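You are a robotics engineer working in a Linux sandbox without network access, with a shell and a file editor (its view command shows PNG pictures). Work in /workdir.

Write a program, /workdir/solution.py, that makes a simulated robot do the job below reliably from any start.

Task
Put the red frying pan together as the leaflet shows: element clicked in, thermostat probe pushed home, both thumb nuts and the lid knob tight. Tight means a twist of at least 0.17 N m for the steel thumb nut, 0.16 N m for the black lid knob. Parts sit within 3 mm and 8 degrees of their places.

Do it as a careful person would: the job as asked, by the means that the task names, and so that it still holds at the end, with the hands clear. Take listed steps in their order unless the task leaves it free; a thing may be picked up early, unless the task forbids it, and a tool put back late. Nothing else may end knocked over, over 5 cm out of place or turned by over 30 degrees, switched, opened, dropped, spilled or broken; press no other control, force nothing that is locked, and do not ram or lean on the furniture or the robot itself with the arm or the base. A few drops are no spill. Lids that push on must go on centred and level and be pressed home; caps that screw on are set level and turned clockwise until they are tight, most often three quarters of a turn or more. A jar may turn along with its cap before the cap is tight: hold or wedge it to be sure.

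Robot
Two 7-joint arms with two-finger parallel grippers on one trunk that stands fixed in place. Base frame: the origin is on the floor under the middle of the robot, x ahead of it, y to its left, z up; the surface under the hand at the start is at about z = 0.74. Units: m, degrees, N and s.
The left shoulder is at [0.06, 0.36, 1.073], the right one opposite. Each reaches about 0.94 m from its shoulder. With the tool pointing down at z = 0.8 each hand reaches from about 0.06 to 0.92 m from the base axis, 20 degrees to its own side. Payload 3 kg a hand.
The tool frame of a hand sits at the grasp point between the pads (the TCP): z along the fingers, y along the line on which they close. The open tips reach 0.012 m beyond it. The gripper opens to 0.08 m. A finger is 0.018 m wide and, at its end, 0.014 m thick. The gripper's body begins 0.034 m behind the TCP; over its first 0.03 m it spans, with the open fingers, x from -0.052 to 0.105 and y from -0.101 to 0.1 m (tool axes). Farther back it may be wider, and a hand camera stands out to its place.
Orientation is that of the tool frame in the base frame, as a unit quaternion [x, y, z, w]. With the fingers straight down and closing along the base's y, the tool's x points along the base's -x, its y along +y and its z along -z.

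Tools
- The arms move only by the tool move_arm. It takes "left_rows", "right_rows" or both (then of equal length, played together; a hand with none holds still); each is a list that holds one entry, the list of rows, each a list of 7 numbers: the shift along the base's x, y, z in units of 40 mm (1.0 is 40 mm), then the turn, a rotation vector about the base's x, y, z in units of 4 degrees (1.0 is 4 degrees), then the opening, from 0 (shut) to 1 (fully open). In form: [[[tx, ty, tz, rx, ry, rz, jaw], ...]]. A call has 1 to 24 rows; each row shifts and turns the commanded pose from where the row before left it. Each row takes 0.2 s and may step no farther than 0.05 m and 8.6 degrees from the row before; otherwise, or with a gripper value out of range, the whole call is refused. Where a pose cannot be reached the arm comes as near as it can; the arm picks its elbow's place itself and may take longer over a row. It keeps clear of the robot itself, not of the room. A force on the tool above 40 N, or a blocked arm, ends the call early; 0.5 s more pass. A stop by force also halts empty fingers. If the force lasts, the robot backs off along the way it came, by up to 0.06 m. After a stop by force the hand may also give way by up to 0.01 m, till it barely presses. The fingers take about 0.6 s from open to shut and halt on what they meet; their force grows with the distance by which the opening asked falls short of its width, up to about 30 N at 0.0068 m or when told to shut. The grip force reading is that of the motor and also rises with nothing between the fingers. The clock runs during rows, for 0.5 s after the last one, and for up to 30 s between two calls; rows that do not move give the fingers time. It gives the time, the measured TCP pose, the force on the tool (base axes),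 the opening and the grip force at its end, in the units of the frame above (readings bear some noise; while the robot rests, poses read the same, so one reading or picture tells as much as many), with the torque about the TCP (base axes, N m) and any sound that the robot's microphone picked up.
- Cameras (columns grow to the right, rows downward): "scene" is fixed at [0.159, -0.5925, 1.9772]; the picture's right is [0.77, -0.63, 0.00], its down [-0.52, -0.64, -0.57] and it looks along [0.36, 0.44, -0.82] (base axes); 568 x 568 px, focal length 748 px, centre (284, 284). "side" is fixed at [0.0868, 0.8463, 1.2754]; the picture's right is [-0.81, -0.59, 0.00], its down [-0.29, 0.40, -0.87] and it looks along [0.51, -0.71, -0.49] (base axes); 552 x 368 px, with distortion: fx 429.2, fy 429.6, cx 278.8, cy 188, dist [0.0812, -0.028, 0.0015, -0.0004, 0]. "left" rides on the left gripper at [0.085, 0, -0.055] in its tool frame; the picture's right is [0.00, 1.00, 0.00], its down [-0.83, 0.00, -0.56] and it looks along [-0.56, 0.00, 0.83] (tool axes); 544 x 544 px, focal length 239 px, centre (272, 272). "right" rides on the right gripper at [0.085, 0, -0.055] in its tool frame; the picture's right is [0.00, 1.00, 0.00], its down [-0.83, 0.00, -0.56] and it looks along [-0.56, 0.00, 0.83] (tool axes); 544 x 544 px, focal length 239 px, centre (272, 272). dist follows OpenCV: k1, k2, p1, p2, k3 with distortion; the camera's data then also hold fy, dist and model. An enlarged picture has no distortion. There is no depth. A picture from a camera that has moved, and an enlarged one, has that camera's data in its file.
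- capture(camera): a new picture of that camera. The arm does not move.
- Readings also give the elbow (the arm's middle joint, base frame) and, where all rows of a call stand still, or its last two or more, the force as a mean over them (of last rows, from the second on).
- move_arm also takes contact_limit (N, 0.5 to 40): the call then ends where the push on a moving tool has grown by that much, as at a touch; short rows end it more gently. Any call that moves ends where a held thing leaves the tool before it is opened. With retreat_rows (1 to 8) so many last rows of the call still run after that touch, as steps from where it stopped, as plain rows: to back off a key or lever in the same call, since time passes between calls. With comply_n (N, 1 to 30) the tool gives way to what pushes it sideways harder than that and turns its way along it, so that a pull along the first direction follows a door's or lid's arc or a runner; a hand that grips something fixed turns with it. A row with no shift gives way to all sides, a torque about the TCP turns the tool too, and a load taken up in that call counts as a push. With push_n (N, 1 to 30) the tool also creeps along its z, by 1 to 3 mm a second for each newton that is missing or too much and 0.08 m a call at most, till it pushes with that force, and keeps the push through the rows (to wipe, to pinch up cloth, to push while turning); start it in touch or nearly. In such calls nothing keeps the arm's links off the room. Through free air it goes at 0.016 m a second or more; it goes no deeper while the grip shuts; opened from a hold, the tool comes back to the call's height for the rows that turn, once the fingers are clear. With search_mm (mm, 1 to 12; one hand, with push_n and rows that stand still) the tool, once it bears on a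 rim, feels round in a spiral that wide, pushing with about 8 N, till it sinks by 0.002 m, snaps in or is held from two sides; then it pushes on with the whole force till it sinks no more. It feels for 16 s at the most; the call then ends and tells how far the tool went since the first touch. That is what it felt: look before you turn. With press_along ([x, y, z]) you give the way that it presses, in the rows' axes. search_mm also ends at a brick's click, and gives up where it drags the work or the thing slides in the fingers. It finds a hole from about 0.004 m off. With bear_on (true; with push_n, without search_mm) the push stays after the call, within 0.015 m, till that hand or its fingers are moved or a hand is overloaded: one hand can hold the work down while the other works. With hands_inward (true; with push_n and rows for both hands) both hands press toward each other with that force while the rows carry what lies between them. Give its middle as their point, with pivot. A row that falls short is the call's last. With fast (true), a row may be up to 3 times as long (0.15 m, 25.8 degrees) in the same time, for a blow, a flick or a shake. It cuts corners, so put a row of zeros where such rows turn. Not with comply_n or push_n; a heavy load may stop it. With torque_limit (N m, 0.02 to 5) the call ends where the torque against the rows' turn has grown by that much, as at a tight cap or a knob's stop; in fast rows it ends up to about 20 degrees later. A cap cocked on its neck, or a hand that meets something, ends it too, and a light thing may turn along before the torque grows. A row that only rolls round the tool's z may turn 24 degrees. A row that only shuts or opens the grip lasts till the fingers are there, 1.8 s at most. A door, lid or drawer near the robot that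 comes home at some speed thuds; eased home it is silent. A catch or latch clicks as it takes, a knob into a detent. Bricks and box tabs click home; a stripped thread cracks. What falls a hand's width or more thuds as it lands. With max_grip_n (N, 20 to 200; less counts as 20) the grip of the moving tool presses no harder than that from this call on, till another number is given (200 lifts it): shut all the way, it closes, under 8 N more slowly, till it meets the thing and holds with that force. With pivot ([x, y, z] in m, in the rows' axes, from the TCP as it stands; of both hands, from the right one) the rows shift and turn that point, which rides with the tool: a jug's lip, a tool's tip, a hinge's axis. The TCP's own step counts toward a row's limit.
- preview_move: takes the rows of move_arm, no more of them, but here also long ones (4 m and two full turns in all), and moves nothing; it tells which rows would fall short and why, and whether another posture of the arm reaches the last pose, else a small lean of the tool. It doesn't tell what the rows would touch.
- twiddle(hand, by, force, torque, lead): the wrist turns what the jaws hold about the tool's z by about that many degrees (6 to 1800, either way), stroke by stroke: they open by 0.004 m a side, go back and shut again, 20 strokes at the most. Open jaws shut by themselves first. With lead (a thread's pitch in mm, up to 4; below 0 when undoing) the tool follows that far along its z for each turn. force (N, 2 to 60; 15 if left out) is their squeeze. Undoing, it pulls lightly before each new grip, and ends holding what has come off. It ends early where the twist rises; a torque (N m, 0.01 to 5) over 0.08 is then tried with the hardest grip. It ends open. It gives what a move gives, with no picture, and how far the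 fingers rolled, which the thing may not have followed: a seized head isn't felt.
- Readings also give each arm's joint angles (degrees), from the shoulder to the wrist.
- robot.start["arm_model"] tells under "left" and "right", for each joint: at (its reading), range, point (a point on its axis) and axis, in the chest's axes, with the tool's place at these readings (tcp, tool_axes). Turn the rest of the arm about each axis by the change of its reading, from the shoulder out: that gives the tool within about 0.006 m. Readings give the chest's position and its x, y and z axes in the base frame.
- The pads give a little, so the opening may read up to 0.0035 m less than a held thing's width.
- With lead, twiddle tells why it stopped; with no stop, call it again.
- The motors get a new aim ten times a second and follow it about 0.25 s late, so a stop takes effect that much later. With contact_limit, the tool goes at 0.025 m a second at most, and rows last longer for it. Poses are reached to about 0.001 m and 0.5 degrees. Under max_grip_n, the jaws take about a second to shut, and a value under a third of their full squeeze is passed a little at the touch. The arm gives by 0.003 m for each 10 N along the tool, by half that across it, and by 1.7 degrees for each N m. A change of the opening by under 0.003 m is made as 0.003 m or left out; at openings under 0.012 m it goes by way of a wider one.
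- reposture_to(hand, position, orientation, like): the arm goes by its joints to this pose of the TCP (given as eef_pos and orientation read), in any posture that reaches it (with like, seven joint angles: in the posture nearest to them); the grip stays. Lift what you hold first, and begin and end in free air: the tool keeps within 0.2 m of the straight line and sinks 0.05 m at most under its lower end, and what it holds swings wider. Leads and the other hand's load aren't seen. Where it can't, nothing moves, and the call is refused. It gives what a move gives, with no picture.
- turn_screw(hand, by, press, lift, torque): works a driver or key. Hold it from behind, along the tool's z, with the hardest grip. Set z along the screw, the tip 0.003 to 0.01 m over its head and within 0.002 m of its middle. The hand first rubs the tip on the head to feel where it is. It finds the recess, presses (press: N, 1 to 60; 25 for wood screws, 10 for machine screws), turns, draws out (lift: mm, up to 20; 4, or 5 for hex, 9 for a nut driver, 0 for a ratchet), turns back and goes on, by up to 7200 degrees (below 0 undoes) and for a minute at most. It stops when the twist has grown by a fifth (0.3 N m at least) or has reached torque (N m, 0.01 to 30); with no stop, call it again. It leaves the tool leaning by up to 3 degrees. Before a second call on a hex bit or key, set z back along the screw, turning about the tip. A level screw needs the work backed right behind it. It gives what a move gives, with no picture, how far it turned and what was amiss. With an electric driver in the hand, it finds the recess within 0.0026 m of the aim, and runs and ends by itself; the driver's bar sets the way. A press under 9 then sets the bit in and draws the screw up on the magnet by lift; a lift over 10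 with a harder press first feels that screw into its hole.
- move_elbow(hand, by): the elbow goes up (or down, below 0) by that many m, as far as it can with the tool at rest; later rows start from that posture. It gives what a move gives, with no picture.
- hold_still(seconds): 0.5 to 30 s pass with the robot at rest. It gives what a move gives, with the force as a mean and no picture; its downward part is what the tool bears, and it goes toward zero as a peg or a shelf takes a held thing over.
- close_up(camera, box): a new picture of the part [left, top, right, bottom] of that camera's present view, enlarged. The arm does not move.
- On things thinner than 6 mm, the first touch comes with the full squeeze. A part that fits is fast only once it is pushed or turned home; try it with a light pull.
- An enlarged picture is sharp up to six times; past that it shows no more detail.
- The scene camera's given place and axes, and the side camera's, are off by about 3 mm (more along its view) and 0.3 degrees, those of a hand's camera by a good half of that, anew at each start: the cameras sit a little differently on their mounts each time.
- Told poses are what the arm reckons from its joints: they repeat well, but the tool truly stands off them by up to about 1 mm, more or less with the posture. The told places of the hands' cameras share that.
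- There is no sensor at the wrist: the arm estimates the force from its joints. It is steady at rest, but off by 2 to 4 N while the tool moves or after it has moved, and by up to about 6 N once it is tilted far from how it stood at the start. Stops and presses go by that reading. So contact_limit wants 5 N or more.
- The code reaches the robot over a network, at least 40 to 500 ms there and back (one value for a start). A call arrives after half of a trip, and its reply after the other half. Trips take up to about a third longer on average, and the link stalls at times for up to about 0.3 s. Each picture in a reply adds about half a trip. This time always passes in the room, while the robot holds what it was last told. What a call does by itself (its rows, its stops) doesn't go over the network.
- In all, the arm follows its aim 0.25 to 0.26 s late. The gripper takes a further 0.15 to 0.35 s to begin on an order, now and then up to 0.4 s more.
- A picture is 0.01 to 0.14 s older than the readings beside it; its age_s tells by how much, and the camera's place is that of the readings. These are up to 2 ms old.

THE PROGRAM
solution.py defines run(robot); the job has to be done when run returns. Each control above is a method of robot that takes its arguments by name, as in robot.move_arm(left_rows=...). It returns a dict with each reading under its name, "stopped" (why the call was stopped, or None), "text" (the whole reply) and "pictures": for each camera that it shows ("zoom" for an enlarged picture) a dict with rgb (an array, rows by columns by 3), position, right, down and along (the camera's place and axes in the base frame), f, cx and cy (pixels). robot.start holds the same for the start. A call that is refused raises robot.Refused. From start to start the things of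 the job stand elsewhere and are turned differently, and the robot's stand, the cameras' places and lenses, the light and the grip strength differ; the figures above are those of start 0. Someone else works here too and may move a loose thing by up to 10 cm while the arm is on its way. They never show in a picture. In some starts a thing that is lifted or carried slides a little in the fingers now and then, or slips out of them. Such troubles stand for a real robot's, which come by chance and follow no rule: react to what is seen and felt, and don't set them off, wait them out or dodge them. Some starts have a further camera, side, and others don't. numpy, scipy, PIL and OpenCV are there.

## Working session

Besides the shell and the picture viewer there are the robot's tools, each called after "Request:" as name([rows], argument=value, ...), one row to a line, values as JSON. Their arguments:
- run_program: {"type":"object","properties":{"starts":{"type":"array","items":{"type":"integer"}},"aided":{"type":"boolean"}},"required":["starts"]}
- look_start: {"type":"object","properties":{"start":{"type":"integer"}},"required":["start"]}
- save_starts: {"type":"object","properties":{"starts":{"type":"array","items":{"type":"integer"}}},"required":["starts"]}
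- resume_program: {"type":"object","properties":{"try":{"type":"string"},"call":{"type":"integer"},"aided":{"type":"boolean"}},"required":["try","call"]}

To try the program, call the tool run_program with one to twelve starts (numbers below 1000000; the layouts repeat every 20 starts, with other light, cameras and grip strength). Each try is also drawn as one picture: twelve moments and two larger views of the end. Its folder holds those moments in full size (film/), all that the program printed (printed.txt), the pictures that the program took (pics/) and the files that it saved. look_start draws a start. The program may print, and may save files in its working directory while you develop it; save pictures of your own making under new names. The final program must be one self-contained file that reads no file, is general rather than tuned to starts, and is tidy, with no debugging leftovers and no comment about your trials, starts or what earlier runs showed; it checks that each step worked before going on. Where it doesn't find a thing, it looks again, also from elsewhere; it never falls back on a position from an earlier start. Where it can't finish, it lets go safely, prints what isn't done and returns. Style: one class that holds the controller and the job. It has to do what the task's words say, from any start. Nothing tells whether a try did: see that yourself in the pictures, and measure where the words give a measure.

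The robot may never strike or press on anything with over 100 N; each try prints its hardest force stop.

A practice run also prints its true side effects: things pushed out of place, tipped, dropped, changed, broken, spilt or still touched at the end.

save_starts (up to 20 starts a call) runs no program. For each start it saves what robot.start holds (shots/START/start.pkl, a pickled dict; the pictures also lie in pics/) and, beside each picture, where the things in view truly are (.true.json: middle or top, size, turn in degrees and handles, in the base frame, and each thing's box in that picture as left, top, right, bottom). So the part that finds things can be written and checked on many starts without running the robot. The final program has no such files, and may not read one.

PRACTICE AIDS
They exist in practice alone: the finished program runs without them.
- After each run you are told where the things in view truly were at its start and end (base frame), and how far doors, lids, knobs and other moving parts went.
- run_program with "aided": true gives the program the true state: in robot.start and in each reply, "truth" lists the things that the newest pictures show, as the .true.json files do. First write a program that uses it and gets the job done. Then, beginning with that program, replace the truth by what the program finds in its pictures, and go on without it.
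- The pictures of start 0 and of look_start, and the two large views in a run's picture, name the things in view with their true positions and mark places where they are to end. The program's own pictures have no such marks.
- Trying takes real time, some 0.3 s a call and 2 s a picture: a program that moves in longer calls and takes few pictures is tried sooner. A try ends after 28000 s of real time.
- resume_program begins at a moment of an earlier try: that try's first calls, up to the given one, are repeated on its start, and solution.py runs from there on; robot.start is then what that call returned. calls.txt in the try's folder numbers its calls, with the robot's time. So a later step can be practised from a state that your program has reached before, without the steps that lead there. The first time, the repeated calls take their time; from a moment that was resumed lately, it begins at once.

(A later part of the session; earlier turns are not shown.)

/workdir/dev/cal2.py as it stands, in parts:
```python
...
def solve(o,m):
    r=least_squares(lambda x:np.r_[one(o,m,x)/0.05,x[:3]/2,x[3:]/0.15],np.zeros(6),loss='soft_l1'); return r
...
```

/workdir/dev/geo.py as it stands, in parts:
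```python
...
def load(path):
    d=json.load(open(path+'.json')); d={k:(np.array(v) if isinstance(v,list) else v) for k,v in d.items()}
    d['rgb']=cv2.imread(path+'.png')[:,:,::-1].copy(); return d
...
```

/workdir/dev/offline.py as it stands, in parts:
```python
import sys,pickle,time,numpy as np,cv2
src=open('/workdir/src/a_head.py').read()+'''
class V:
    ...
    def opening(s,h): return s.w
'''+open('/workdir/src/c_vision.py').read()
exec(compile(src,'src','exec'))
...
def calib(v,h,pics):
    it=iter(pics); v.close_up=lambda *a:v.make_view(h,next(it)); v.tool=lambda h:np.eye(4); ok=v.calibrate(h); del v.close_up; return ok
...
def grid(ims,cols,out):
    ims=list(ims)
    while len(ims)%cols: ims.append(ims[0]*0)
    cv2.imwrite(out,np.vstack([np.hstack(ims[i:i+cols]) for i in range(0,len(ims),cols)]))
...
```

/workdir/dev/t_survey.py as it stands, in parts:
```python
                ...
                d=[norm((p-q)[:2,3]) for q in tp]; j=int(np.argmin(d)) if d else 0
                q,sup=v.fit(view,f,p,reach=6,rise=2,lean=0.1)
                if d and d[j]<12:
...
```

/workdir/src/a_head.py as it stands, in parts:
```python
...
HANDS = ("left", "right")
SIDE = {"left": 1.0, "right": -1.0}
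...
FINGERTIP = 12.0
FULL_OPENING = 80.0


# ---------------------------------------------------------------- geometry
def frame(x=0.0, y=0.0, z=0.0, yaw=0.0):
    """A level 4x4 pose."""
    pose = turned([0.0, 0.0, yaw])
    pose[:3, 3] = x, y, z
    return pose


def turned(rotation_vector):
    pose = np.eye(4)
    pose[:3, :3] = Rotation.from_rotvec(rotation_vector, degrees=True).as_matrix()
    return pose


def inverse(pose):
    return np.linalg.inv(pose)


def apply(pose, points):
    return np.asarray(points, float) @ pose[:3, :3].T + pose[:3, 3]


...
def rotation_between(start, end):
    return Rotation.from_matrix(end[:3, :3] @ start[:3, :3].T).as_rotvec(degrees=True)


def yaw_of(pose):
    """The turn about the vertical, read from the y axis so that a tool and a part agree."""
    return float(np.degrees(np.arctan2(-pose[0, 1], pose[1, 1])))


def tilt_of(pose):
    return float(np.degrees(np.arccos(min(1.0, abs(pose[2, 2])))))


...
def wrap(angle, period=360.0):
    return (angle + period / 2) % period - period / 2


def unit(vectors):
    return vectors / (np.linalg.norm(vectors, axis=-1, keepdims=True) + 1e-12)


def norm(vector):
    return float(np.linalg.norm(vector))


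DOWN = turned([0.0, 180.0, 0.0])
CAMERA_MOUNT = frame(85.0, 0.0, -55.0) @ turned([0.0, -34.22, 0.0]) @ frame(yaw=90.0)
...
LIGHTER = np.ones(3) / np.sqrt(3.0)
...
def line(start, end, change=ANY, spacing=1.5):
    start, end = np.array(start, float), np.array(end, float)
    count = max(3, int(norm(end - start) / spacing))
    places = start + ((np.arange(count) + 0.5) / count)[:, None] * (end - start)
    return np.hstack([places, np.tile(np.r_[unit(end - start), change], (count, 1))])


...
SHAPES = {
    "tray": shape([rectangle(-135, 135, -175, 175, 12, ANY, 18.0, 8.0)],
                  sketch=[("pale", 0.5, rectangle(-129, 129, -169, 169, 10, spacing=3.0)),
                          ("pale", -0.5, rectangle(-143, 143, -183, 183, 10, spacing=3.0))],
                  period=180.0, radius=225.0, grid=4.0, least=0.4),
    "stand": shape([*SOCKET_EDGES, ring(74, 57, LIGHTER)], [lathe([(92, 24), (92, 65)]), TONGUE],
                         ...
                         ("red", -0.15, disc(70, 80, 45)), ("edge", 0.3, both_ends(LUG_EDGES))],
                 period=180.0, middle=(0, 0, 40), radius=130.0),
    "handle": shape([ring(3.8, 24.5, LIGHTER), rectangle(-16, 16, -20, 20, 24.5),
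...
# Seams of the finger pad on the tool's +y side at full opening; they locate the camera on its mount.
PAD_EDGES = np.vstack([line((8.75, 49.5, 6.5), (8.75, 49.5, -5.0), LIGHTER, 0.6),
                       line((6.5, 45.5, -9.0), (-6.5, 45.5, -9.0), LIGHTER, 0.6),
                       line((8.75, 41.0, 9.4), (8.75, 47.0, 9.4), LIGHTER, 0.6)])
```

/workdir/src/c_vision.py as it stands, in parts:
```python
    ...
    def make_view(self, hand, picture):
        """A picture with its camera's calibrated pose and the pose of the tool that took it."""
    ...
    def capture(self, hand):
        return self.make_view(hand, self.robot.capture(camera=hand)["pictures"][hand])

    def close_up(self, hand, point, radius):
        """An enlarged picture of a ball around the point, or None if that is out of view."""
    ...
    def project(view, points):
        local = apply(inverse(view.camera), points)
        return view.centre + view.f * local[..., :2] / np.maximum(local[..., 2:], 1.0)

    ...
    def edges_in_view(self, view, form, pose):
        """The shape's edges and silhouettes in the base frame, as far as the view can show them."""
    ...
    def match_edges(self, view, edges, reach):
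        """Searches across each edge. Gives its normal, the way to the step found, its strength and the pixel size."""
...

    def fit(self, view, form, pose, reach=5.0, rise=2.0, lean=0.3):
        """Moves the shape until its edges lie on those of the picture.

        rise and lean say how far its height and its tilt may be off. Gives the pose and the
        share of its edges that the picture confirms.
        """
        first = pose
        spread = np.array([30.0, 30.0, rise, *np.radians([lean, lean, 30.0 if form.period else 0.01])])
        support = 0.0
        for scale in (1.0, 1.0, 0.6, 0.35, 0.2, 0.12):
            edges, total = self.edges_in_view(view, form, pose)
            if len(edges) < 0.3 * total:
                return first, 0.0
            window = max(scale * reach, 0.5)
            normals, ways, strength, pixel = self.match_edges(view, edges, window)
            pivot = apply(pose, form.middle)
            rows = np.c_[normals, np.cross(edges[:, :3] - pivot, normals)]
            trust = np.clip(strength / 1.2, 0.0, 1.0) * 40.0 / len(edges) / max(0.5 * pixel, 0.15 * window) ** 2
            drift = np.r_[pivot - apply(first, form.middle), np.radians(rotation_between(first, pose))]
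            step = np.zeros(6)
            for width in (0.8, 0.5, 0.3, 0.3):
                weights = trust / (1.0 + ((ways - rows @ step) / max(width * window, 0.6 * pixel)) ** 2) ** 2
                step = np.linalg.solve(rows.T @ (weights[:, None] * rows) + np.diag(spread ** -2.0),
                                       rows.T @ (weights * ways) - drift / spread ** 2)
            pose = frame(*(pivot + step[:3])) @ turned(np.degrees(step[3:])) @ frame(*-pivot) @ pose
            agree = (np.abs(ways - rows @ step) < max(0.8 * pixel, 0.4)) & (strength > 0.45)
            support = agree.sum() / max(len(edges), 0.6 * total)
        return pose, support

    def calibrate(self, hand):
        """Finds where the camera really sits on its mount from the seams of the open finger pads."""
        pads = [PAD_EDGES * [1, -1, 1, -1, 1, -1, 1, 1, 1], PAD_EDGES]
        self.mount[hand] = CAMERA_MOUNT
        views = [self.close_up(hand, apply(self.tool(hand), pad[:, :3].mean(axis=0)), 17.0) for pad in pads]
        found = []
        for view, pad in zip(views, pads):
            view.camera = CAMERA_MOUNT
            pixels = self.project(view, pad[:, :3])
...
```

```bash
cd /workdir; cat dev/cal2.py; cat dev/geo.py; cat dev/fit.py; ls runs/007_start20 runs/007_start20/pics | head -40; cat shots/0/pics/*scene.true.json | head -60
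```

```text
import sys; sys.path.insert(0,'/workdir/dev')
from fit import *
import pickle,json
from scipy.spatial.transform import Rotation as Rot
np.set_printoptions(precision=2,suppress=True,linewidth=150)
# nominal camera in the tool frame
AL=np.array([-0.5622,0,0.827]); AL/=np.linalg.norm(AL); RI=np.array([0,1.,0]); DN=np.cross(AL,RI); C0=np.array([85,0,-55.])
def cam(pic,x):
    A=np.array([RI,DN,AL]).T; k=dict(pic); k['position']=C0+A@x[:3]
    A=A@Rot.from_rotvec(x[3:6],degrees=True).as_matrix(); k['right'],k['down'],k['along']=A.T; return k
cal=pickle.load(open('/workdir/dev/calout.pkl','rb'))
d=pickle.load(open('/workdir/runs/005_start5/cal.pkl','rb'))
v=d['left'][0]; print(v['rot'].T@np.array([v['pic'][k] for k in('right','down','along')]).T, v['rot'].T@(v['pic']['position']-v['pos']))
k=cam(v['pic'],cal[5,'left'])
def bp(u,w,ax,val):
    r=ray(k,u,w); return k['position']+r*(val-k['position'][ax])/r[ax]
for p in[(280,68),(178,251),(197,254),(410,68),(322,250)]: print(p,bp(*p,0,9))
for p in[(270,393),(384,391)]: print(p,bp(*p,0,-9))
print((v['rot'].T@(v['pic']['position']-v['pos'])*1000))
def fmodel(m,sg):
    # m: y1a,y1b (side seam at tip, rear), zt, y2a,y2b,zr
    E=[seg((8.75,m[0],10.3),(8.75,m[1],-4.6),20),seg((8.75,m[2],m[4]),(-8.75,m[3],m[4]),20),seg((8.75,48,m[5]),(8.75,40,m[5]),12)]
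    P,T=cat(*E); F=np.array([1,sg,1]); 
    return P*F,T*F*sg
def look(k,P,T):
    uv=proj(k,P)-0.5; t=proj(k,P+T*.01)-0.5-uv; t/=np.linalg.norm(t,axis=1)[:,None]
    return uv,np.c_[t[:,1],-t[:,0]]
POL=np.r_[np.ones(40),-np.ones(12)]
def edges(pic,sg,m,sc):
    g=cv2.GaussianBlur(np.sqrt(pic['rgb'].astype(np.float32).mean(2)),(0,0),1.0 if sc>1 else 0.5)
    uv,n=look(cam(pic,np.zeros(6)),*fmodel(m,sg)); n=n*POL[:,None]
    gx,gy=cv2.Sobel(g,-1,1,0),cv2.Sobel(g,-1,0,1)
    R=int(13*sc); sh=np.stack(np.meshgrid(np.arange(-R,R+1),np.arange(-R,R+1)),-1).reshape(-1,2)
    I=np.clip(np.round(uv[None]+sh[:,None]).astype(int),0,543)
    S=np.clip(gx[I[...,1],I[...,0]]*n[:,0]+gy[I[...,1],I[...,0]]*n[:,1],-4,4).sum(1)
    uv=uv+sh[S.argmax()]; s=np.arange(-1.2*sc-1.5,1.2*sc+1.5,.05); X=uv[:,None]+s[None,:,None]*n[:,None]
    pr=map_coordinates(g,[X[...,1],X[...,0]],order=3); dd=pr[:,20:]-pr[:,:-20]
    return uv+s[10:-10][dd.argmax(1)][:,None]*n,n,S.max()/len(uv)
m0=np.array([48.7,49.2,47.9,48.4,-4.6,10.3])
obs=[]
for s in (5,17,11,12):
    d=pickle.load(open(f'/workdir/runs/005_start{s}/cal.pkl','rb'))
    for h in d: obs.append(((s,h),[(d[h][i]['pic'],sg,edges(d[h][i]['pic'],sg,m0,5.44)) for i,sg in((0,-1),(1,1))],cal[s,h]))
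for s in range(20):
    d=pickle.load(open(f'/workdir/shots/{s}/start.pkl','rb'))
    for h in('left','right'): obs.append(((s,h),[(d['pictures'][h],sg,edges(d['pictures'][h],sg,m0,1)) for sg in(-1,1)],None))
def one(o,m,x):
    return np.concatenate([((look(cam(pic,x),*fmodel(m,sg))[0]-e[0])*e[1]).sum(1)*(95/pic['f']) for pic,sg,e in o[1]])
def solve(o,m):
    r=least_squares(lambda x:np.r_[one(o,m,x)/0.05,x[:3]/2,x[3:]/0.15],np.zeros(6),loss='soft_l1'); return r
def tcp(x):  # where the camera sees the TCP, as error in tool axes
    A=np.array([RI,DN,AL]).T; B=A@Rot.from_rotvec(x[3:6],degrees=True).as_matrix()
    return A@(B.T@(np.array([0,0,3])-C0-A@x[:3]))+C0-[0,0,3]
def res(z):
    m=z[:6]; X=z[6:].reshape(-1,6)
    return np.concatenate([np.r_[one(o,m,x)/0.05,(tcp(x)-tcp(o[2]))/[.15,.15,1],(x[3:]-o[2][3:])/0.08] for o,x in zip(obs[:8],X)])
r=least_squares(res,np.r_[m0,np.concatenate([o[2] for o in obs[:8]])],loss='soft_l1'); m=r.x[:6]; print('model',m)
T=[]
for o in obs:
    r=solve(o,m)
    if o[2] is not None: print(o[0],tcp(r.x),tcp(o[2]),r.x[3:],o[2][3:],np.median(abs(r.fun)).round(2),[round(e[2][2],1) for e in o[1]])
    else:
        T.append(np.r_[tcp(r.x),r.x[3:]])
        if o[0][0] in(5,17,11,12): print('  low',o[0],tcp(r.x))
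T=np.array(T); print(T.mean(0),T.std(0),abs(T).max(0))
import json,numpy as np,cv2
def load(path):
    d=json.load(open(path+'.json')); d={k:(np.array(v) if isinstance(v,list) else v) for k,v in d.items()}
    d['rgb']=cv2.imread(path+'.png')[:,:,::-1].copy(); return d
def ray(c,u,v):
    d=c['along']+c['right']*(u-c['cx'])/c['f']+c['down']*(v-c['cy'])/c['f']; return d/np.linalg.norm(d)
def tri(obs):
    A=np.zeros((3,3));b=np.zeros(3)
    for c,u,v in obs:
        d=ray(c,u,v);M=np.eye(3)-np.outer(d,d);A+=M;b+=M@c['position']
    p=np.linalg.solve(A,b)
    e=[np.linalg.norm(np.cross(p-c['position'],ray(c,u,v))) for c,u,v in obs]
    return p,max(e)
def plane(c,u,v,z):
    d=ray(c,u,v); return c['position']+d*(z-c['position'][2])/d[2]
def proj(c,P):
    d=np.asarray(P)-c['position']; z=d@c['along']
    return np.stack([c['cx']+c['f']*(d@c['right'])/z,c['cy']+c['f']*(d@c['down'])/z],-1)
import numpy as np,cv2
from geo import *
from scipy.optimize import least_squares
from scipy.ndimage import map_coordinates
def Rz(a):
    a=np.radians(a); return np.array([[np.cos(a),-np.sin(a),0],[np.sin(a),np.cos(a),0],[0,0,1]])
def circ(r,z,c=(0,0),n=90):
    t=np.linspace(0,2*np.pi,n,endpoint=False)
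    return np.c_[c[0]+r*np.cos(t),c[1]+r*np.sin(t),np.full(n,z)],np.c_[-np.sin(t),np.cos(t),0*t]
def seg(a,b,n=12):
    a,b=np.array(a,float),np.array(b,float); t=np.linspace(0.12,0.88,n)[:,None]
    return a+t*(b-a),np.tile((b-a)/np.linalg.norm(b-a),(n,1))
def cat(*L): return np.vstack([l[0] for l in L]),np.vstack([l[1] for l in L])
def rect(x0,x1,y0,y1,z,n=12):
    c=[(x0,y0,z),(x1,y0,z),(x1,y1,z),(x0,y1,z)]
    return cat(*[seg(c[i],c[(i+1)%4],n) for i in range(4)])
def world(m,pose):
    R=Rz(pose[3]); return m[0]@R.T/1000+np.array(pose[:3])/1000, m[1]@R.T
def fit(views,model,par,free,ranges=(8,5,3,2),out=None,gain=0.5,camfree=True):
    par=dict(par)
    G=[cv2.GaussianBlur(np.sqrt(v['rgb'].astype(np.float32)+4),(0,0),1.0) for v in views]
    off=np.zeros((len(views),3))
    def pts(p,i,o):
        P,T=world(model(p),[p['x'],p['y'],p['z'],p['yaw']]); P=P+o[i]/1000
        uv=proj(views[i],P)-0.5; t=proj(views[i],P+T*1e-4)-0.5-uv; t/=np.linalg.norm(t,axis=1)[:,None]+1e-12
        return uv,np.c_[t[:,1],-t[:,0]]
    for rg in ranges:
        obs=[]
        for i,v in enumerate(views):
            uv,n=pts(par,i,off); s=np.arange(-rg-1,rg+1.01,0.25)
            S=(uv[:,None]+n[:,None]*s[None,:,None]).astype(np.float32)
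            pr=np.stack([map_coordinates(G[i][:,:,k],[S[...,1],S[...,0]],order=1,mode='nearest') for k in range(3)],-1)
            g=np.linalg.norm(pr[:,8:]-pr[:,:-8],axis=2); ss=s[4:-4]
            k=(g*np.exp(-0.5*(ss/(rg*1.0))**2)).argmax(1); ok=(k>0)&(k<len(ss)-1)&(g.max(1)>0.25)&(uv.min(1)>3)&(uv.max(1)<540)
            obs.append((uv+n*ss[k][:,None],n,ok))
        def res(x):
            p=dict(par); p.update(zip(free,x)); o=x[len(free):].reshape(-1,3)
            return np.concatenate([((pts(p,i,o)[0]-q)*n).sum(1)[ok] for i,(q,n,ok) in enumerate(obs)]+[o.ravel()*(2 if camfree else 100)])
        r=least_squares(res,np.r_[[par[k] for k in free],off.ravel()],loss='cauchy',f_scale=max(0.5,rg/4))
        par.update(zip(free,r.x)); off=r.x[len(free):].reshape(-1,3)
    print({k:round(float(par[k]),2) for k in free},'med',np.median(abs(r.fun)).round(2)); print(off.round(2).tolist())
    if out:
        ims=[]
        for i,v in enumerate(views):
            im=cv2.resize((255*(v['rgb'][:,:,::-1]/255.)**gain).astype(np.uint8),None,fx=1.5,fy=1.5,interpolation=cv2.INTER_CUBIC)
            for u,w in (pts(par,i,off)[0]+0.5)*1.5: cv2.circle(im,(int(u*8-4),int(w*8-4)),7,(0,255,0),-1,cv2.LINE_AA,3)
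            ims.append(im)
        if len(ims)%2: ims.append(ims[0]*0)
        cv2.imwrite(out,np.vstack([np.hstack(ims[i:i+2]) for i in range(0,len(ims),2)]))
    return par
runs/007_start20:
calls.txt
film
film.png
pics
printed.txt
solution.py
sv.pkl

runs/007_start20/pics:
000_left.json
000_left.png
000_right.json
000_right.png
000_scene.json
000_scene.png
000_side.json
000_side.png
004_left.json
004_left.png
006_zoom.json
006_zoom.png
007_zoom.json
007_zoom.png
010_left.json
010_left.png
015_right.json
015_right.png
016_zoom.json
016_zoom.png
018_zoom.json
018_zoom.png
019_zoom.json
019_zoom.png
020_zoom.json
020_zoom.png
021_zoom.json
021_zoom.png
024_right.json
024_right.png
{"time_s": 0.0, "things": [{"name": "frying pan stand", "centre": [0.706, 0.113, 0.783], "size": [0.188, 0.263, 0.085], "yaw": 162.0, "tilt": 0, "foot_top_z": [0.74, 0.825], "box": [240, 209, 294, 265]}, {"name": "reflector dish", "centre": [0.575, 0.508, 0.752], "size": [0.133, 0.133, 0.017], "yaw": -91.0, "tilt": 0, "foot_top_z": [0.744, 0.761], "box": [86, 158, 139, 204]}, {"name": "red pan", "centre": [0.748, 0.449, 0.772], "size": [0.25, 0.173, 0.056], "yaw": -91.0, "tilt": 0, "foot_top_z": [0.744, 0.8], "box": [157, 116, 231, 192]}, {"name": "side handle", "centre": [0.621, -0.124, 0.755], "size": [0.07, 0.061, 0.026], "yaw": -90.0, "tilt": 0, "foot_top_z": [0.742, 0.768], "box": [300, 357, 335, 384]}, {"name": "side handle", "centre": [0.543, -0.124, 0.755], "size": [0.07, 0.061, 0.026], "yaw": -90.0, "tilt": 0, "foot_top_z": [0.742, 0.768], "box": [263, 370, 302, 409]}, {"name": "round glass lid", "centre": [0.74, -0.248, 0.77], "size": [0.175, 0.175, 0.052], "yaw": -90.0, "tilt": 0, "foot_top_z": [0.744, 0.796], "box": [368, 335, 459, 421]}, {"name": "grey thermostat probe", "centre":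 [0.566, -0.219, 0.761], "size": [0.044, 0.075, 0.034], "yaw": 32.0, "tilt": 0, "foot_top_z": [0.744, 0.778], "box": [308, 405, 352, 439]}, {"name": "heating element", "centre": [0.581, 0.375, 0.755], "size": [0.099, 0.099, 0.023], "yaw": -91.0, "tilt": 0, "foot_top_z": [0.744, 0.767], "box": [126, 196, 171, 235]}, {"name": "steel thumb nut", "centre": [0.785, -0.112, 0.751], "size": [0.025, 0.025, 0.014], "yaw": -90.0, "tilt": 0, "foot_top_z": [0.744, 0.758], "box": [372, 308, 384, 322]}, {"name": "steel thumb nut", "centre": [0.705, -0.112, 0.751], "size": [0.025, 0.025, 0.014], "yaw": -90.0, "tilt": 0, "foot_top_z": [0.744, 0.758]}, {"name": "black lid knob", "centre": [0.521, -0.357, 0.755], "size": [0.04, 0.04, 0.03], "yaw": -134.0, "tilt": 0, "foot_top_z": [0.74, 0.77], "box": [351, 483, 376, 508]}, {"name": "cream enamel tray", "centre": [0.665, -0.21, 0.746], "size": [0.27, 0.35, 0.012], "yaw": -90.0, "tilt": 0, "foot_top_z": [0.74, 0.752], "box": [248, 291, 484, 500]}, {"name": "white enamel tray", "centre": [0.672, 0.45, 0.746], "size": [0.27, 0.35, 0.012], "yaw": -91.0, "tilt": 0, "foot_top_z": [0.74, 0.752], "box": [79, 111, 262, 252]}]}
```

View /workdir/start0/pics/000_scene.png

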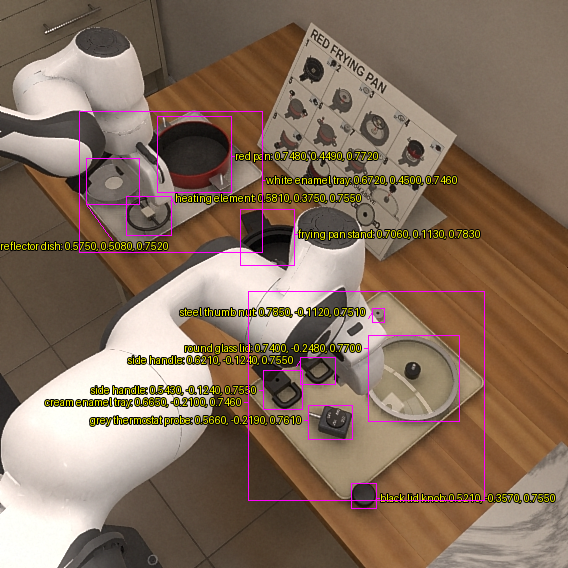

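```bash
cd /workdir/dev; python3 cal2.py | head -30; cat > t_cal.py <<'E'
from offline import *
cal=pickle.load(open('calout.pkl','rb'))
for s in (5,17,11,12):
    d=pickle.load(open(f'/workdir/runs/005_start{s}/cal.pkl','rb'))
    for h in d:
        v=V(); ok=calib(v,h,[d[h][0]['pic'],d[h][1]['pic']])
        e=inverse(CAMERA_MOUNT)@v.mount[h]
        print(s,h,ok,e[:3,3],Rotation.from_matrix(e[:3,:3]).as_rotvec(degrees=True),cal[s,h])
E
python3 t_cal.py
```

```text
[[ 0.   -0.83 -0.56]
 [ 1.    0.    0.  ]
 [ 0.   -0.56  0.83]] [ 0.08  0.   -0.05]
(280, 68) [  9.   -48.68  10.34]
(178, 251) [  9.   -49.25  -4.74]
(197, 254) [  9.   -47.92  -4.96]
(410, 68) [  9.   -38.99  10.35]
(322, 250) [  9.   -39.92  -4.66]
(270, 393) [ -9.   -48.41  -4.38]
(384, 391) [ -9.   -40.13  -4.21]
[ 84.61   0.5  -54.53]
model [49.52 49.52 45.47 45.5  -6.92 11.46]
(5, 'left') [-0.55  1.74 -0.94] [-0.49  1.82 -0.11] [ 0.01 -0.25 -0.06] [-0.   -0.16 -0.03] 0.2 [np.float64(3.2), np.float64(3.3)]
(5, 'right') [-0.28 -0.31  1.07] [-0.45 -0.62  0.32] [-0.04  0.4   0.04] [0.04 0.11 0.04] 0.25 [np.float64(2.8), np.float64(2.9)]
(17, 'left') [-0.61 -0.44 -1.5 ] [-0.65 -0.49 -0.06] [ 0.07 -0.08 -0.25] [ 0.07  0.02 -0.17] 0.22 [np.float64(3.6), np.float64(2.9)]
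(17, 'right') [ 0.76 -1.02  0.23] [ 0.89 -1.26 -1.01] [ 0.12  0.16 -0.05] [ 0.18  0.05 -0.22] 0.25 [np.float64(3.6), np.float64(3.0)]
(11, 'left') [ 0.39 -0.92 -0.47] [ 0.35 -1.1   0.48] [-0.15 -0.36 -0.09] [-0.14 -0.1  -0.24] 0.31 [np.float64(3.4), np.float64(3.4)]
(11, 'right') [-1.21 -1.62 -2.67] [-0.99 -1.77  0.01] [ 0.03  0.16 -0.05] [ 0.03  0.04 -0.11] 0.27 [np.float64(3.2), np.float64(3.2)]
(12, 'left') [-1.62 -0.12 -0.67] [-1.51 -0.07  0.2 ] [-0.07 -0.11  0.01] [-0.03  0.04 -0.03] 0.22 [np.float64(3.7), np.float64(3.5)]
(12, 'right') [ 2.59  1.4  -3.89] [2.37 0.65 0.24] [0.14 0.01 0.18] [-0.07 -0.36 -0.19] 0.23 [np.float64(2.2), np.float64(2.4)]
  low (5, 'left') [-0.63  1.78 -0.91]
  low (5, 'right') [-0.41 -0.44  1.14]
  low (11, 'left') [ 0.05 -0.81 -0.32]
  low (11, 'right') [-1.59 -1.62 -2.57]
  low (12, 'left') [-2.1  -0.02 -0.52]
  low (12, 'right') [ 2.45  1.41 -3.83]
  low (17, 'left') [-0.7  -0.45 -1.46]
  low (17, 'right') [ 0.53 -0.97  0.34]
[-0.14 -0.07 -2.08  0.07  0.04 -0.03] [1.35 1.   2.02 0.14 0.17 0.11] [2.73 1.97 6.39 0.49 0.47 0.26]
5 left False [0. 0. 0.] [ 0. -0.  0.] [-1.58 -0.47 -0.19 -0.   -0.16 -0.03]
5 right False [0. 0. 0.] [ 0. -0.  0.] [ 0.46 -0.12 -0.55  0.04  0.11  0.04]
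17 left True [0.35 5.84 2.61] [-0.   -0.03 -0.09] [ 0.35 -0.45 -0.36  0.07  0.02 -0.17]
17 right False [0. 0. 0.] [ 0. -0.  0.] [ 1.04  0.46  1.22  0.18  0.05 -0.22]
11 left False [0. 0. 0.] [ 0. -0.  0.] [ 1.11  0.33 -0.11 -0.14 -0.1  -0.24]
11 right False [0. 0. 0.] [ 0. -0.  0.] [ 1.64 -0.76 -0.59  0.03  0.04 -0.11]
12 left True [-0.    5.55  1.39] [-0.    0.02  0.06] [-0.01 -1.18 -1.   -0.03  0.04 -0.03]
12 right False [0. 0. 0.] [ 0. -0.  0.] [-0.18  1.98  1.18 -0.07 -0.36 -0.19]
```

```bash
cd /workdir/dev; cat > t_cal2.py <<'E'
from offline import *
cal=pickle.load(open('calout.pkl','rb'))
ims=[]
for s in (5,17):
    d=pickle.load(open(f'/workdir/runs/005_start{s}/cal.pkl','rb'))
    h='left'
    pads = [PAD_EDGES * [1, -1, 1, -1, 1, -1, 1, 1, 1], PAD_EDGES]
    for i in (0,1):
        v=V(); view=v.make_view(h,d[h][i]['pic']); x=cal[s,h]
        view.camera=CAMERA_MOUNT@frame(*x[:3])@turned(x[3:])
        im=(255*(view.rgb[:,:,::-1]/255)**0.5).astype(np.uint8).copy()
        for u,w in v.project(view,pads[i][:,:3]): cv2.circle(im,(int(u),int(w)),1,(0,255,0),-1)
        ims.append(im)
grid(ims,2,'/tmp/a.png')
E
python3 t_cal2.py
```

```text
(no output)
```

View /tmp/a.png

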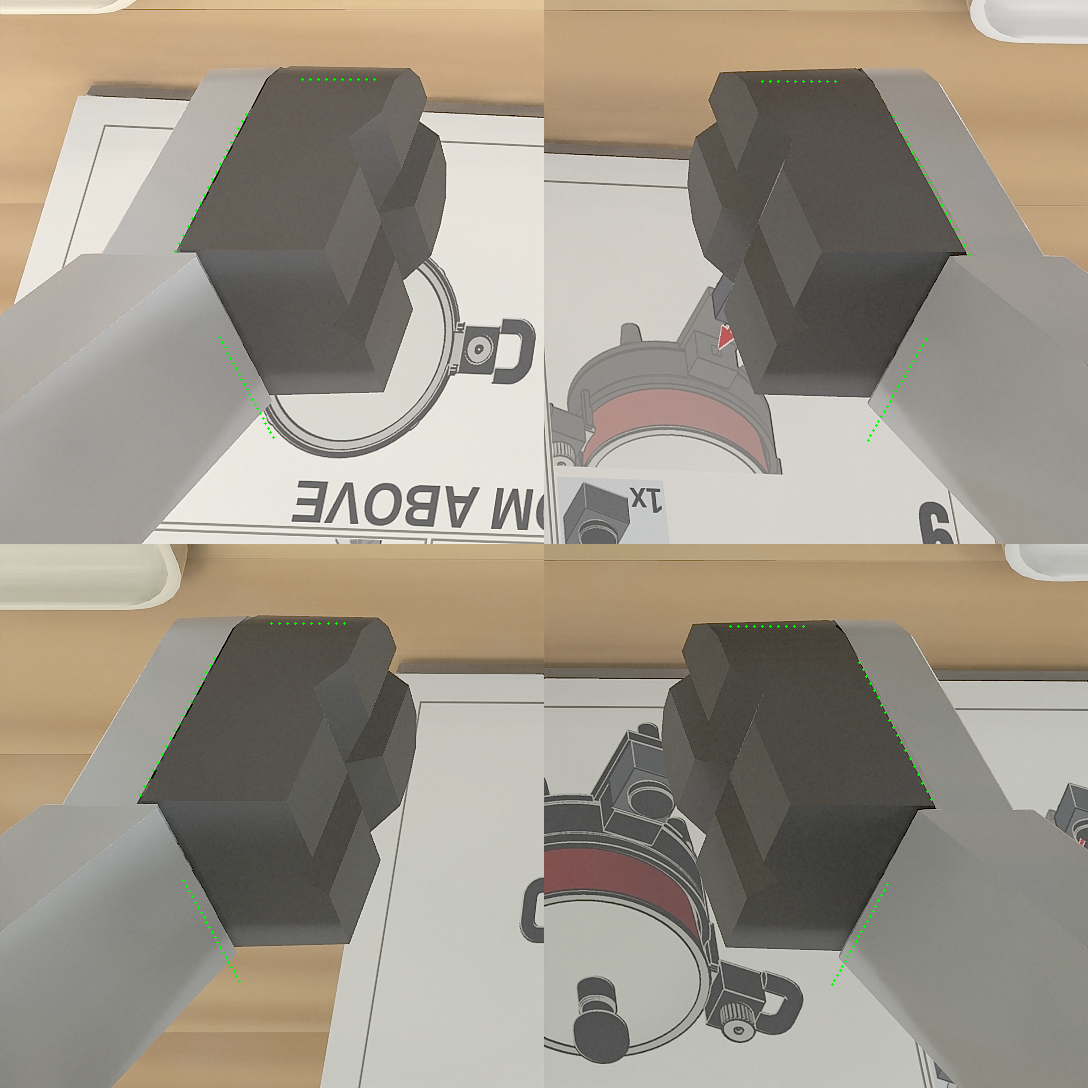

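```bash
cd /workdir/dev; python3 - <<'E'
import re
s=open('/workdir/src/a_head.py').read()
i=s.index('PAD_EDGES = np.vstack')
s=s[:i]+'''PAD_EDGES = np.vstack([line((8.75, 49.5, 9.5), (8.75, 49.5, -3.0), LIGHTER, 0.6),
                       line((7.0, 48.3, -3.96), (-7.0, 48.3, -3.96), LIGHTER, 0.6),
                       line((8.75, 41.0, 11.46), (8.75, 47.0, 11.46), LIGHTER, 0.6)])
'''
open('/workdir/src/a_head.py','w').write(s)
E
cat > t_cal2.py <<'E'
from offline import *
cal=pickle.load(open('calout.pkl','rb'))
ims=[]
for s in (5,):
    d=pickle.load(open(f'/workdir/runs/005_start{s}/cal.pkl','rb'))
    h='left'
    pads = [PAD_EDGES * [1, -1, 1, -1, 1, -1, 1, 1, 1], PAD_EDGES]
    for i in (0,1):
        v=V(); view=v.make_view(h,d[h][i]['pic']); x=cal[s,h]
        view.camera=CAMERA_MOUNT@frame(*x[:3])@turned(x[3:])
        im=(255*(view.rgb[:,:,::-1]/255)**0.5).astype(np.uint8).copy()
        pad=pads[i]
        n=unit(np.cross(pad[:,3:6],view.camera[:3,3]-pad[:,:3]))
        for (u,w),(a,b) in zip(v.project(view,pad[:,:3]),v.project(view,pad[:,:3]+n)):
            cv2.circle(im,(int(u),int(w)),2,(0,255,0),-1); cv2.line(im,(int(u),int(w)),(int(a),int(b)),(0,0,255))
        ims.append(im)
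grid(ims,2,'/tmp/a.png')
E
python3 t_cal2.py; python3 t_cal.py
```

```text
5 left False [0. 0. 0.] [ 0. -0.  0.] [-1.58 -0.47 -0.19 -0.   -0.16 -0.03]
5 right False [0. 0. 0.] [ 0. -0.  0.] [ 0.46 -0.12 -0.55  0.04  0.11  0.04]
17 left False [0. 0. 0.] [ 0. -0.  0.] [ 0.35 -0.45 -0.36  0.07  0.02 -0.17]
17 right False [0. 0. 0.] [ 0. -0.  0.] [ 1.04  0.46  1.22  0.18  0.05 -0.22]
11 left False [0. 0. 0.] [ 0. -0.  0.] [ 1.11  0.33 -0.11 -0.14 -0.1  -0.24]
11 right False [0. 0. 0.] [ 0. -0.  0.] [ 1.64 -0.76 -0.59  0.03  0.04 -0.11]
12 left False [0. 0. 0.] [ 0. -0.  0.] [-0.01 -1.18 -1.   -0.03  0.04 -0.03]
12 right False [0. 0. 0.] [ 0. -0.  0.] [-0.18  1.98  1.18 -0.07 -0.36 -0.19]
```

View /tmp/a.png

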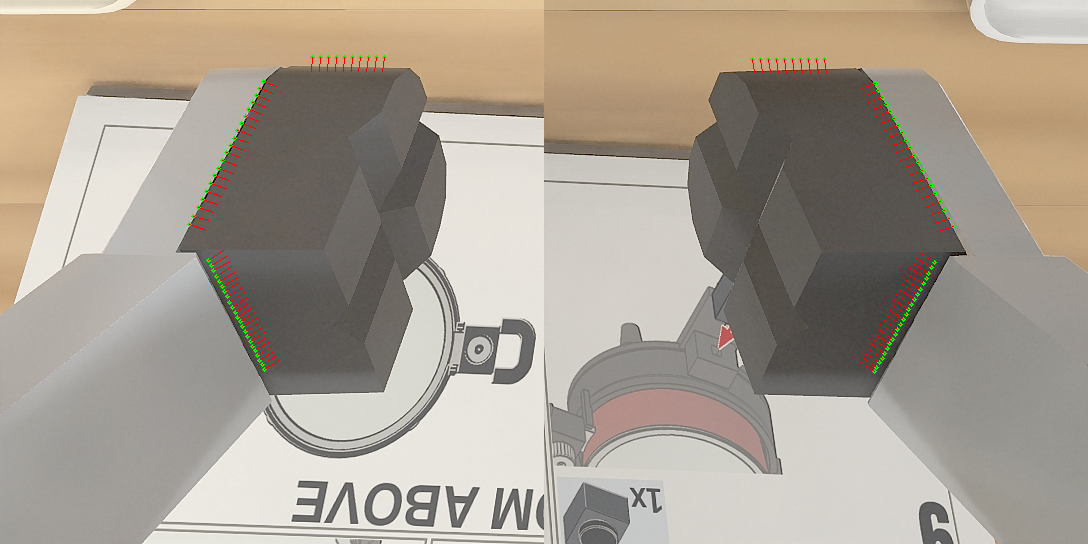

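```bash
cd /workdir/dev; python3 - <<'E'
s=open('/workdir/src/a_head.py').read()
i=s.index('PAD_EDGES = np.vstack')
s=s[:i]+'''PAD_EDGES = np.vstack([line((8.75, 49.5, -3.0), (8.75, 49.5, 9.5), LIGHTER, 0.6),
                       line((-7.0, 48.3, -3.96), (7.0, 48.3, -3.96), LIGHTER, 0.6),
                       line((8.75, 47.0, 11.46), (8.75, 41.0, 11.46), LIGHTER, 0.6)])
'''
open('/workdir/src/a_head.py','w').write(s)
E
python3 t_cal.py; time python3 t_survey.py dish,pan,handle,knob "range(20,40)"
```

```text
5 left True [-1.8  -0.99  0.35] [-0.   -0.07 -0.11] [-1.58 -0.47 -0.19 -0.   -0.16 -0.03]
5 right True [ 0.38  0.36 -1.22] [-0.    0.07  0.12] [ 0.46 -0.12 -0.55  0.04  0.11  0.04]
17 left True [ 0.45 -1.36  0.79] [ 0.   -0.07 -0.2 ] [ 0.35 -0.45 -0.36  0.07  0.02 -0.17]
17 right True [1.05 0.76 0.09] [0.   0.02 0.  ] [ 1.04  0.46  1.22  0.18  0.05 -0.22]
11 left True [0.87 0.03 0.48] [-0.01 -0.07 -0.14] [ 1.11  0.33 -0.11 -0.14 -0.1  -0.24]
11 right True [ 1.65 -2.53  1.42] [-0.    0.03  0.  ] [ 1.64 -0.76 -0.59  0.03  0.04 -0.11]
12 left True [ 0.11 -1.75 -0.49] [-0.01 -0.02 -0.01] [-0.01 -1.18 -1.   -0.03  0.04 -0.03]
12 right True [-1.46 -0.01  4.61] [0.   0.05 0.1 ] [-0.18  1.98  1.18 -0.07 -0.36 -0.19]
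miss handle 26 0 [486.74  73.24] [0.64, 0.57, 0.48]
miss handle 38 2 [ 593. -155.] [0.79, 0.69, 0.44]
== dish 23 t 0.09
 pct 0/10/50/90/100 of score,sup,d0,dx,dy,dz,dyaw
[[ 0.62  0.65  0.69  0.8   0.81]
 [ 0.72  0.79  0.9   1.    1.  ]
 [ 0.64  0.87  1.72  4.09  5.21]
 [-3.28 -1.97 -0.38  0.4   1.5 ]
 [-2.37 -1.63 -0.01  0.47  0.58]
 [-2.03 -1.44 -0.88 -0.36 -0.09]
 [ 0.    0.    0.    0.    0.  ]]
 false by score  [[29.0, 3.0, 0.44, 0.22, 586.39, -314.97], [23.0, 3.0, 0.43, 0.26, 630.04, -320.57], [30.0, 3.0, 0.43, 0.26, 641.07, -308.17]]  by sup [[22.0, 3.0, 0.27, 0.36, 490.21, -188.38], [24.0, 3.0, 0.2, 0.35, 892.27, 128.77], [38.0, 3.0, 0.3, 0.34, 592.92, -180.26]]
== pan 37 t 1.92
 pct 0/10/50/90/100 of score,sup,d0,dx,dy,dz,dyaw
[[ 0.47  0.49  0.55  0.64  0.68]
 [ 0.82  0.86  0.93  0.98  0.99]
 [ 0.56  0.84  2.04  3.53  5.1 ]
 [-3.37 -2.02 -0.65  0.26  0.88]
 [-1.98 -1.03  0.2   1.28  1.67]
 [-3.99 -3.44 -2.62 -1.85 -1.24]
 [-0.67 -0.47  0.04  0.5   1.07]]
 false by score  [[23.0, 1.0, 0.08, 0.29, 519.58, 54.3], [30.0, 1.0, 0.07, 0.3, 499.5, 53.36], [21.0, 1.0, 0.07, 0.35, 500.35, 17.44]]  by sup [[29.0, 2.0, -0.05, 0.36, 295.5, -159.77], [23.0, 3.0, 0.01, 0.35, 514.04, -8.57], [21.0, 1.0, 0.07, 0.35, 500.35, 17.44]]
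== handle 48 t 0.87
 pct 0/10/50/90/100 of score,sup,d0,dx,dy,dz,dyaw
[[  0.7    0.85   0.92   0.96   0.97]
 [  0.42   0.53   0.64   0.69   0.75]
 [  1.05   2.4    4.01   9.45  10.64]
 [ -9.91  -3.49  -1.21   0.99   7.3 ]
 [ -4.06  -0.28   1.41   4.13   5.06]
 [ -2.53  -1.9   -0.98   0.07   2.81]
 [-10.77  -4.3    0.16   6.82  10.38]]
 false by score  [[22.0, 3.0, 0.8, 0.43, 504.21, -150.38], [38.0, 2.0, 0.69, 0.49, 581.61, -150.75], [26.0, 3.0, 0.68, 0.5, 489.67, 61.28]]  by sup [[37.0, 3.0, 0.53, 0.67, 875.66, 140.48], [33.0, 3.0, 0.53, 0.55, 879.42, 106.03], [34.0, 0.0, 0.61, 0.55, 345.23, 7.1]]
== knob 23 t 0.03
 pct 0/10/50/90/100 of score,sup,d0,dx,dy,dz,dyaw
[[ 0.67  0.85  0.95  0.99  1.  ]
 [ 0.62  0.65  0.79  1.    1.  ]
 [ 0.6   1.92  4.24  6.48  8.61]
 [-2.99 -2.22 -0.47  1.48  2.37]
 [-2.29 -1.24 -0.22  2.58  4.26]
 [-4.05 -3.6  -3.1   1.35  1.64]
 [ 0.    0.    0.    0.    0.  ]]
 false by score  [[26.0, 2.0, 0.87, 0.61, 390.68, -9.51], [28.0, 2.0, 0.86, 0.62, 409.93, -57.19], [25.0, 2.0, 0.86, 0.58, 419.07, -115.24]]  by sup [[26.0, 0.0, 0.63, 0.68, 392.57, 8.58], [34.0, 0.0, 0.62, 0.67, 343.23, 9.1], [23.0, 3.0, 0.58, 0.63, 488.04, -276.57]]
real	4m2.094s
user	4m1.664s
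sys	0m1.217s
```

```bash
cd /workdir; python3 - <<'E'
s=open('/workdir/src/a_head.py').read()
i=s.index('PAD_EDGES = np.vstack')
s=s[:i]+'''PAD_EDGES = np.vstack([line((8.6, 49.5, -5.0), (8.6, 49.5, 7.5), LIGHTER, 0.6),
                       line((-7.0, 48.3, -6.0), (7.0, 48.3, -6.0), LIGHTER, 0.6),
                       line((8.6, 47.0, 9.4), (8.6, 41.0, 9.4), LIGHTER, 0.6)])
'''
s=s.replace('''FULL_OPENING = 80.0
''','''FULL_OPENING = 80.0
SHOULDER = {hand: np.array([60.0, 360.0 * SIDE[hand], 1073.0]) for hand in HANDS}
''')
s=s.replace("period=180.0, middle=(0, 0, 40), radius=130.0)","period=180.0, middle=(0, 0, 40), radius=130.0, grid=4.0)")
open('/workdir/src/a_head.py','w').write(s)
s=open('/workdir/src/c_vision.py').read()
a=s.index('    def fit(self'); b=s.index('    def calibrate')
s=s[:a]+'''    def fit(self, views, form, pose, reach=5.0, rise=2.0, lean=0.3):
        """Moves the shape until its edges lie on those of the pictures.

        rise and lean say how far its height and its tilt may be off. Gives the pose and the
        share of its edges that the pictures confirm.
        """
        first = pose
        spread = np.array([30.0, 30.0, rise, *np.radians([lean, lean, 30.0 if form.period else 0.01])])
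        support = 0.0
        for scale in (1.0, 1.0, 0.6, 0.35, 0.2, 0.12):
            window, pivot = max(scale * reach, 0.5), apply(pose, form.middle)
            tables, expected = [], 0.0
            for view in views:
                edges, total = self.edges_in_view(view, form, pose)
                if len(edges) > 0.25 * total:
                    normals, ways, strength, pixel = self.match_edges(view, edges, window)
                    tables.append(np.c_[normals, np.cross(edges[:, :3] - pivot, normals), ways, strength,
                                        np.full(len(edges), pixel)])
                    expected += max(len(edges), 0.5 * total)
            if not tables:
                return first, 0.0
            table = np.vstack(tables)
            rows, (ways, strength, pixel) = table[:, :6], table[:, 6:].T
            trust = np.clip(strength / 1.2, 0.0, 1.0) * 40.0 / len(rows) / np.maximum(0.5 * pixel, 0.15 * window) ** 2
            drift = np.r_[pivot - apply(first, form.middle), np.radians(rotation_between(first, pose))]
            step = np.zeros(6)
            for width in (0.8, 0.5, 0.3, 0.3):
                weights = trust / (1.0 + ((ways - rows @ step) / np.maximum(width * window, 0.6 * pixel)) ** 2) ** 2
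                step = np.linalg.solve(rows.T @ (weights[:, None] * rows) + np.diag(spread ** -2.0),
                                       rows.T @ (weights * ways) - drift / spread ** 2)
            pose = frame(*(pivot + step[:3])) @ turned(np.degrees(step[3:])) @ frame(*-pivot) @ pose
            agree = (np.abs(ways - rows @ step) < np.maximum(0.8 * pixel, 0.4)) & (strength > 0.45)
            support = agree.sum() / expected
        return pose, support

'''+s[b:]
open('/workdir/src/c_vision.py','w').write(s)
E
sed -i 's/v.fit(view,/v.fit([view],/' dev/t_survey.py
cat > src/b_arm.py <<'E'


class PanAssembler:
    """The controller and the job."""

    def __init__(self, robot):
        self.robot = robot
        self.reading = robot.start
        self.jaw = {hand: self.opening(hand) for hand in HANDS}
        self.mount = {hand: CAMERA_MOUNT for hand in HANDS}

    # ------------------------------------------------------------ moving the arms

    def tool(self, hand):
        pose = np.eye(4)
        pose[:3, :3] = Rotation.from_quat(self.reading[f"{hand}_orientation"]).as_matrix()
        pose[:3, 3] = 1000.0 * np.asarray(self.reading[f"{hand}_eef_pos"])
        return pose

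    def opening(self, hand):
        return 1000.0 * self.reading[f"{hand}_grip_width"]

    def force(self, hand):
        return np.asarray(self.reading[f"{hand}_ft_force"], float)

    def command(self, name, **arguments):
        self.reading = getattr(self.robot, name)(**arguments)
        return self.reading

    @staticmethod
    def bearing(hand, pose):
        x, y, _ = pose[:3, 3] - SHOULDER[hand]
        return float(np.degrees(np.arctan2(y, x)))

    def wrist_turn(self, hand, pose):
        """How far the last joint stands from the middle of its range."""
        return wrap(yaw_of(pose) - self.bearing(hand, pose) + 45.0 * SIDE[hand])

    def between(self, hand, start, end, step, turn=8.0):
        """Poses along the straight line, with the wrist turning the way that its range allows."""
        spin = (self.wrist_turn(hand, end) + self.bearing(hand, end)
                - self.wrist_turn(hand, start) - self.bearing(hand, start))
        lean = rotation_between(frame(yaw=spin) @ start, end)
        shift = end[:3, 3] - start[:3, 3]
        count = max(1, int(np.ceil(max(norm(shift) / step, np.hypot(spin, norm(lean)) / turn))))
        poses = []
        for share in np.arange(1, count + 1) / count:
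            pose = frame(yaw=(share - 1.0) * spin) @ turned(share * lean) @ frame(yaw=spin) @ start
            pose[:3, 3] = start[:3, 3] + share * shift
            poses.append(pose)
        return poses

    def row(self, hand, start, end):
        return [*((end - start)[:3, 3] / 40.0).tolist(), *(rotation_between(start, end) / 4.0).tolist(),
                float(np.clip(self.jaw[hand] / FULL_OPENING, 0.0, 1.0))]

    def play(self, hand, rows, **options):
        """Runs the rows, in as many calls as they need. True if nothing stopped them."""
        for first in range(0, len(rows), 24):
            if self.command("move_arm", **{f"{hand}_rows": [rows[first:first + 24]]}, **options)["stopped"]:
                return False
        return True

    def still(self, hand, count):
        return [self.row(hand, DOWN, DOWN)] * count

    def move(self, hand, *waypoints, step=40.0, rest=0, **options):
        poses = [self.tool(hand)]
        for waypoint in waypoints:
            poses += self.between(hand, poses[-1], waypoint, step)
        rows = [self.row(hand, start, end) for start, end in zip(poses, poses[1:])]
        return self.play(hand, rows + self.still(hand, rest), **options)

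    def set_jaw(self, hand, opening, rest=2, **options):
        self.jaw[hand] = opening
        self.play(hand, self.still(hand, 1 + rest), **options)
        return self.opening(hand)

E
cat > dev/build.py <<'E'
import sys
parts=sys.argv[1:]
open('/workdir/solution.py','w').write(''.join(open('/workdir/'+p).read() for p in parts))
E
cat > dev/x_common.py <<'E'

import pickle
np.set_printoptions(precision=1,suppress=True,linewidth=170)
NAMES={'stand':'stand','dish':'reflector','element':'element','pan':'red pan','handle':'handle','nut':'nut','lid':'glass','knob':'knob','probe':'probe','tray':'tray'}
OFF={'stand':(0,37.5),'handle':(-19,0),'probe':(0,-11.5)}
def true_pose(kind,t):
    z=t['foot_top_z'][0]*1000+(2 if kind=='handle' else 0)
    return frame(t['centre'][0]*1000,t['centre'][1]*1000,z,t['yaw'])@frame(*OFF.get(kind,(0,0)))
def show(p): return f"{p[:3,3]} yaw {yaw_of(p):.1f} tilt {tilt_of(p):.1f}"
class X(PanAssembler):
    def command(s,name,**a):
        r=super().command(name,**a)
        h=a.get('hand') or ('left' if 'left_rows' in a else 'right')
        if r['stopped'] or s.verbose or name!='move_arm' or len(a)>1:
            print('  >',name,{k:v for k,v in a.items() if 'rows' not in k},show(s.tool(h)),'F',s.force(h),'T',np.round(r[h+'_wrist_torque'],2).tolist(),'w',round(s.opening(h),1),'g',r[h+'_finger_force'],'STOP:'+str(r['stopped']) if r['stopped'] else '',
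              {k:v for k,v in r.items() if not k.startswith(('left_','right_','chest')) and k not in('text','pictures','stopped','time_s','truth') and 'joints allow' not in k})
        return r
    verbose=False
    def truths(s,kind=None,cam='scene'):
        T=s.robot.capture(camera=cam)['truth']
        return T if kind is None else [t for t in T if NAMES[kind] in t['name']]
    def report(s,*kinds,cam='scene'):
        T=s.truths(cam=cam)
        for t in T:
            if any(NAMES[k] in t['name'] for k in kinds): print('  T',t['name'],t['centre'],t['yaw'],t['tilt'],t['foot_top_z'])
    def view_pose(s,point,height,yaw,ahead=0):
        "camera above point (ahead = how far the point lies ahead of nadir)"
        return frame(*point,yaw)@frame(85-ahead,0,height-55)@DOWN
    def over(s,h,pose,z=960,**k):
        a=s.tool(h).copy(); b=pose.copy(); a[2,3]=max(a[2,3],z); b[2,3]=max(b[2,3],z)
        return s.move(h,a,b,pose,rest=2,**k)
    def meas(s,h,kind,pose,views=(),**k):
        f=SHAPES[kind]; v=s.close_up(h,apply(pose,f.middle),f.radius+6)
        p,sup=s.fit([*views,v],f,pose,**k); print('  M',kind,show(p),round(sup,2)); s.v=v; return p
    def exact(s,h,pose):
        s.move(h,pose,step=15,rest=2)
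        for _ in range(2):
            if norm((s.tool(h)-pose)[:3,3])>0.6: s.move(h,pose,rest=1)
E
python3 - <<'E'
import json,glob
for s in (1,9):
    T={}
    for f in glob.glob(f'/workdir/shots/{s}/pics/*.true.json'):
        for t in json.load(open(f))['things']: T[t['name'],tuple(t['centre'])]=t
    print(s,[(k[0],k[1][:2],t['yaw']) for k,t in T.items()])
E
```

```text
1 [('frying pan stand', (0.494, 0.142), -105.0), ('reflector dish', (0.403, 0.502), -92.0), ('red pan', (0.574, 0.439), -92.0), ('side handle', (0.466, -0.129), -90.0), ('side handle', (0.379, -0.133), 111.0), ('round glass lid', (0.585, -0.253), -90.0), ('grey thermostat probe', (0.424, -0.241), 36.0), ('heating element', (0.405, 0.369), -92.0), ('steel thumb nut', (0.795, -0.129), -44.0), ('steel thumb nut', (0.557, -0.044), -25.0), ('black lid knob', (0.37, -0.328), -88.0), ('cream enamel tray', (0.51, -0.215), -90.0), ('frying pan leaflet', (0.845, 0.18), -74.0), ('white enamel tray', (0.498, 0.442), -92.0)]
9 [('frying pan stand', (0.524, 0.077), -91.0), ('reflector dish', (0.419, 0.42), -95.0), ('red pan', (0.588, 0.351), -95.0), ('side handle', (0.477, -0.18), -91.0), ('side handle', (0.399, -0.178), -91.0), ('round glass lid', (0.594, -0.306), -91.0), ('grey thermostat probe', (0.392, -0.289), 105.0), ('heating element', (0.416, 0.287), -95.0), ('steel thumb nut', (0.741, -0.203), 167.0), ('steel thumb nut', (0.575, -0.086), 45.0), ('black lid knob', (0.366, -0.372), 96.0), ('frying pan leaflet', (0.845, 0.157), -80.0), ('white enamel tray', (0.512, 0.357), -95.0), ('cream enamel tray', (0.52, -0.266), -91.0)]
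```

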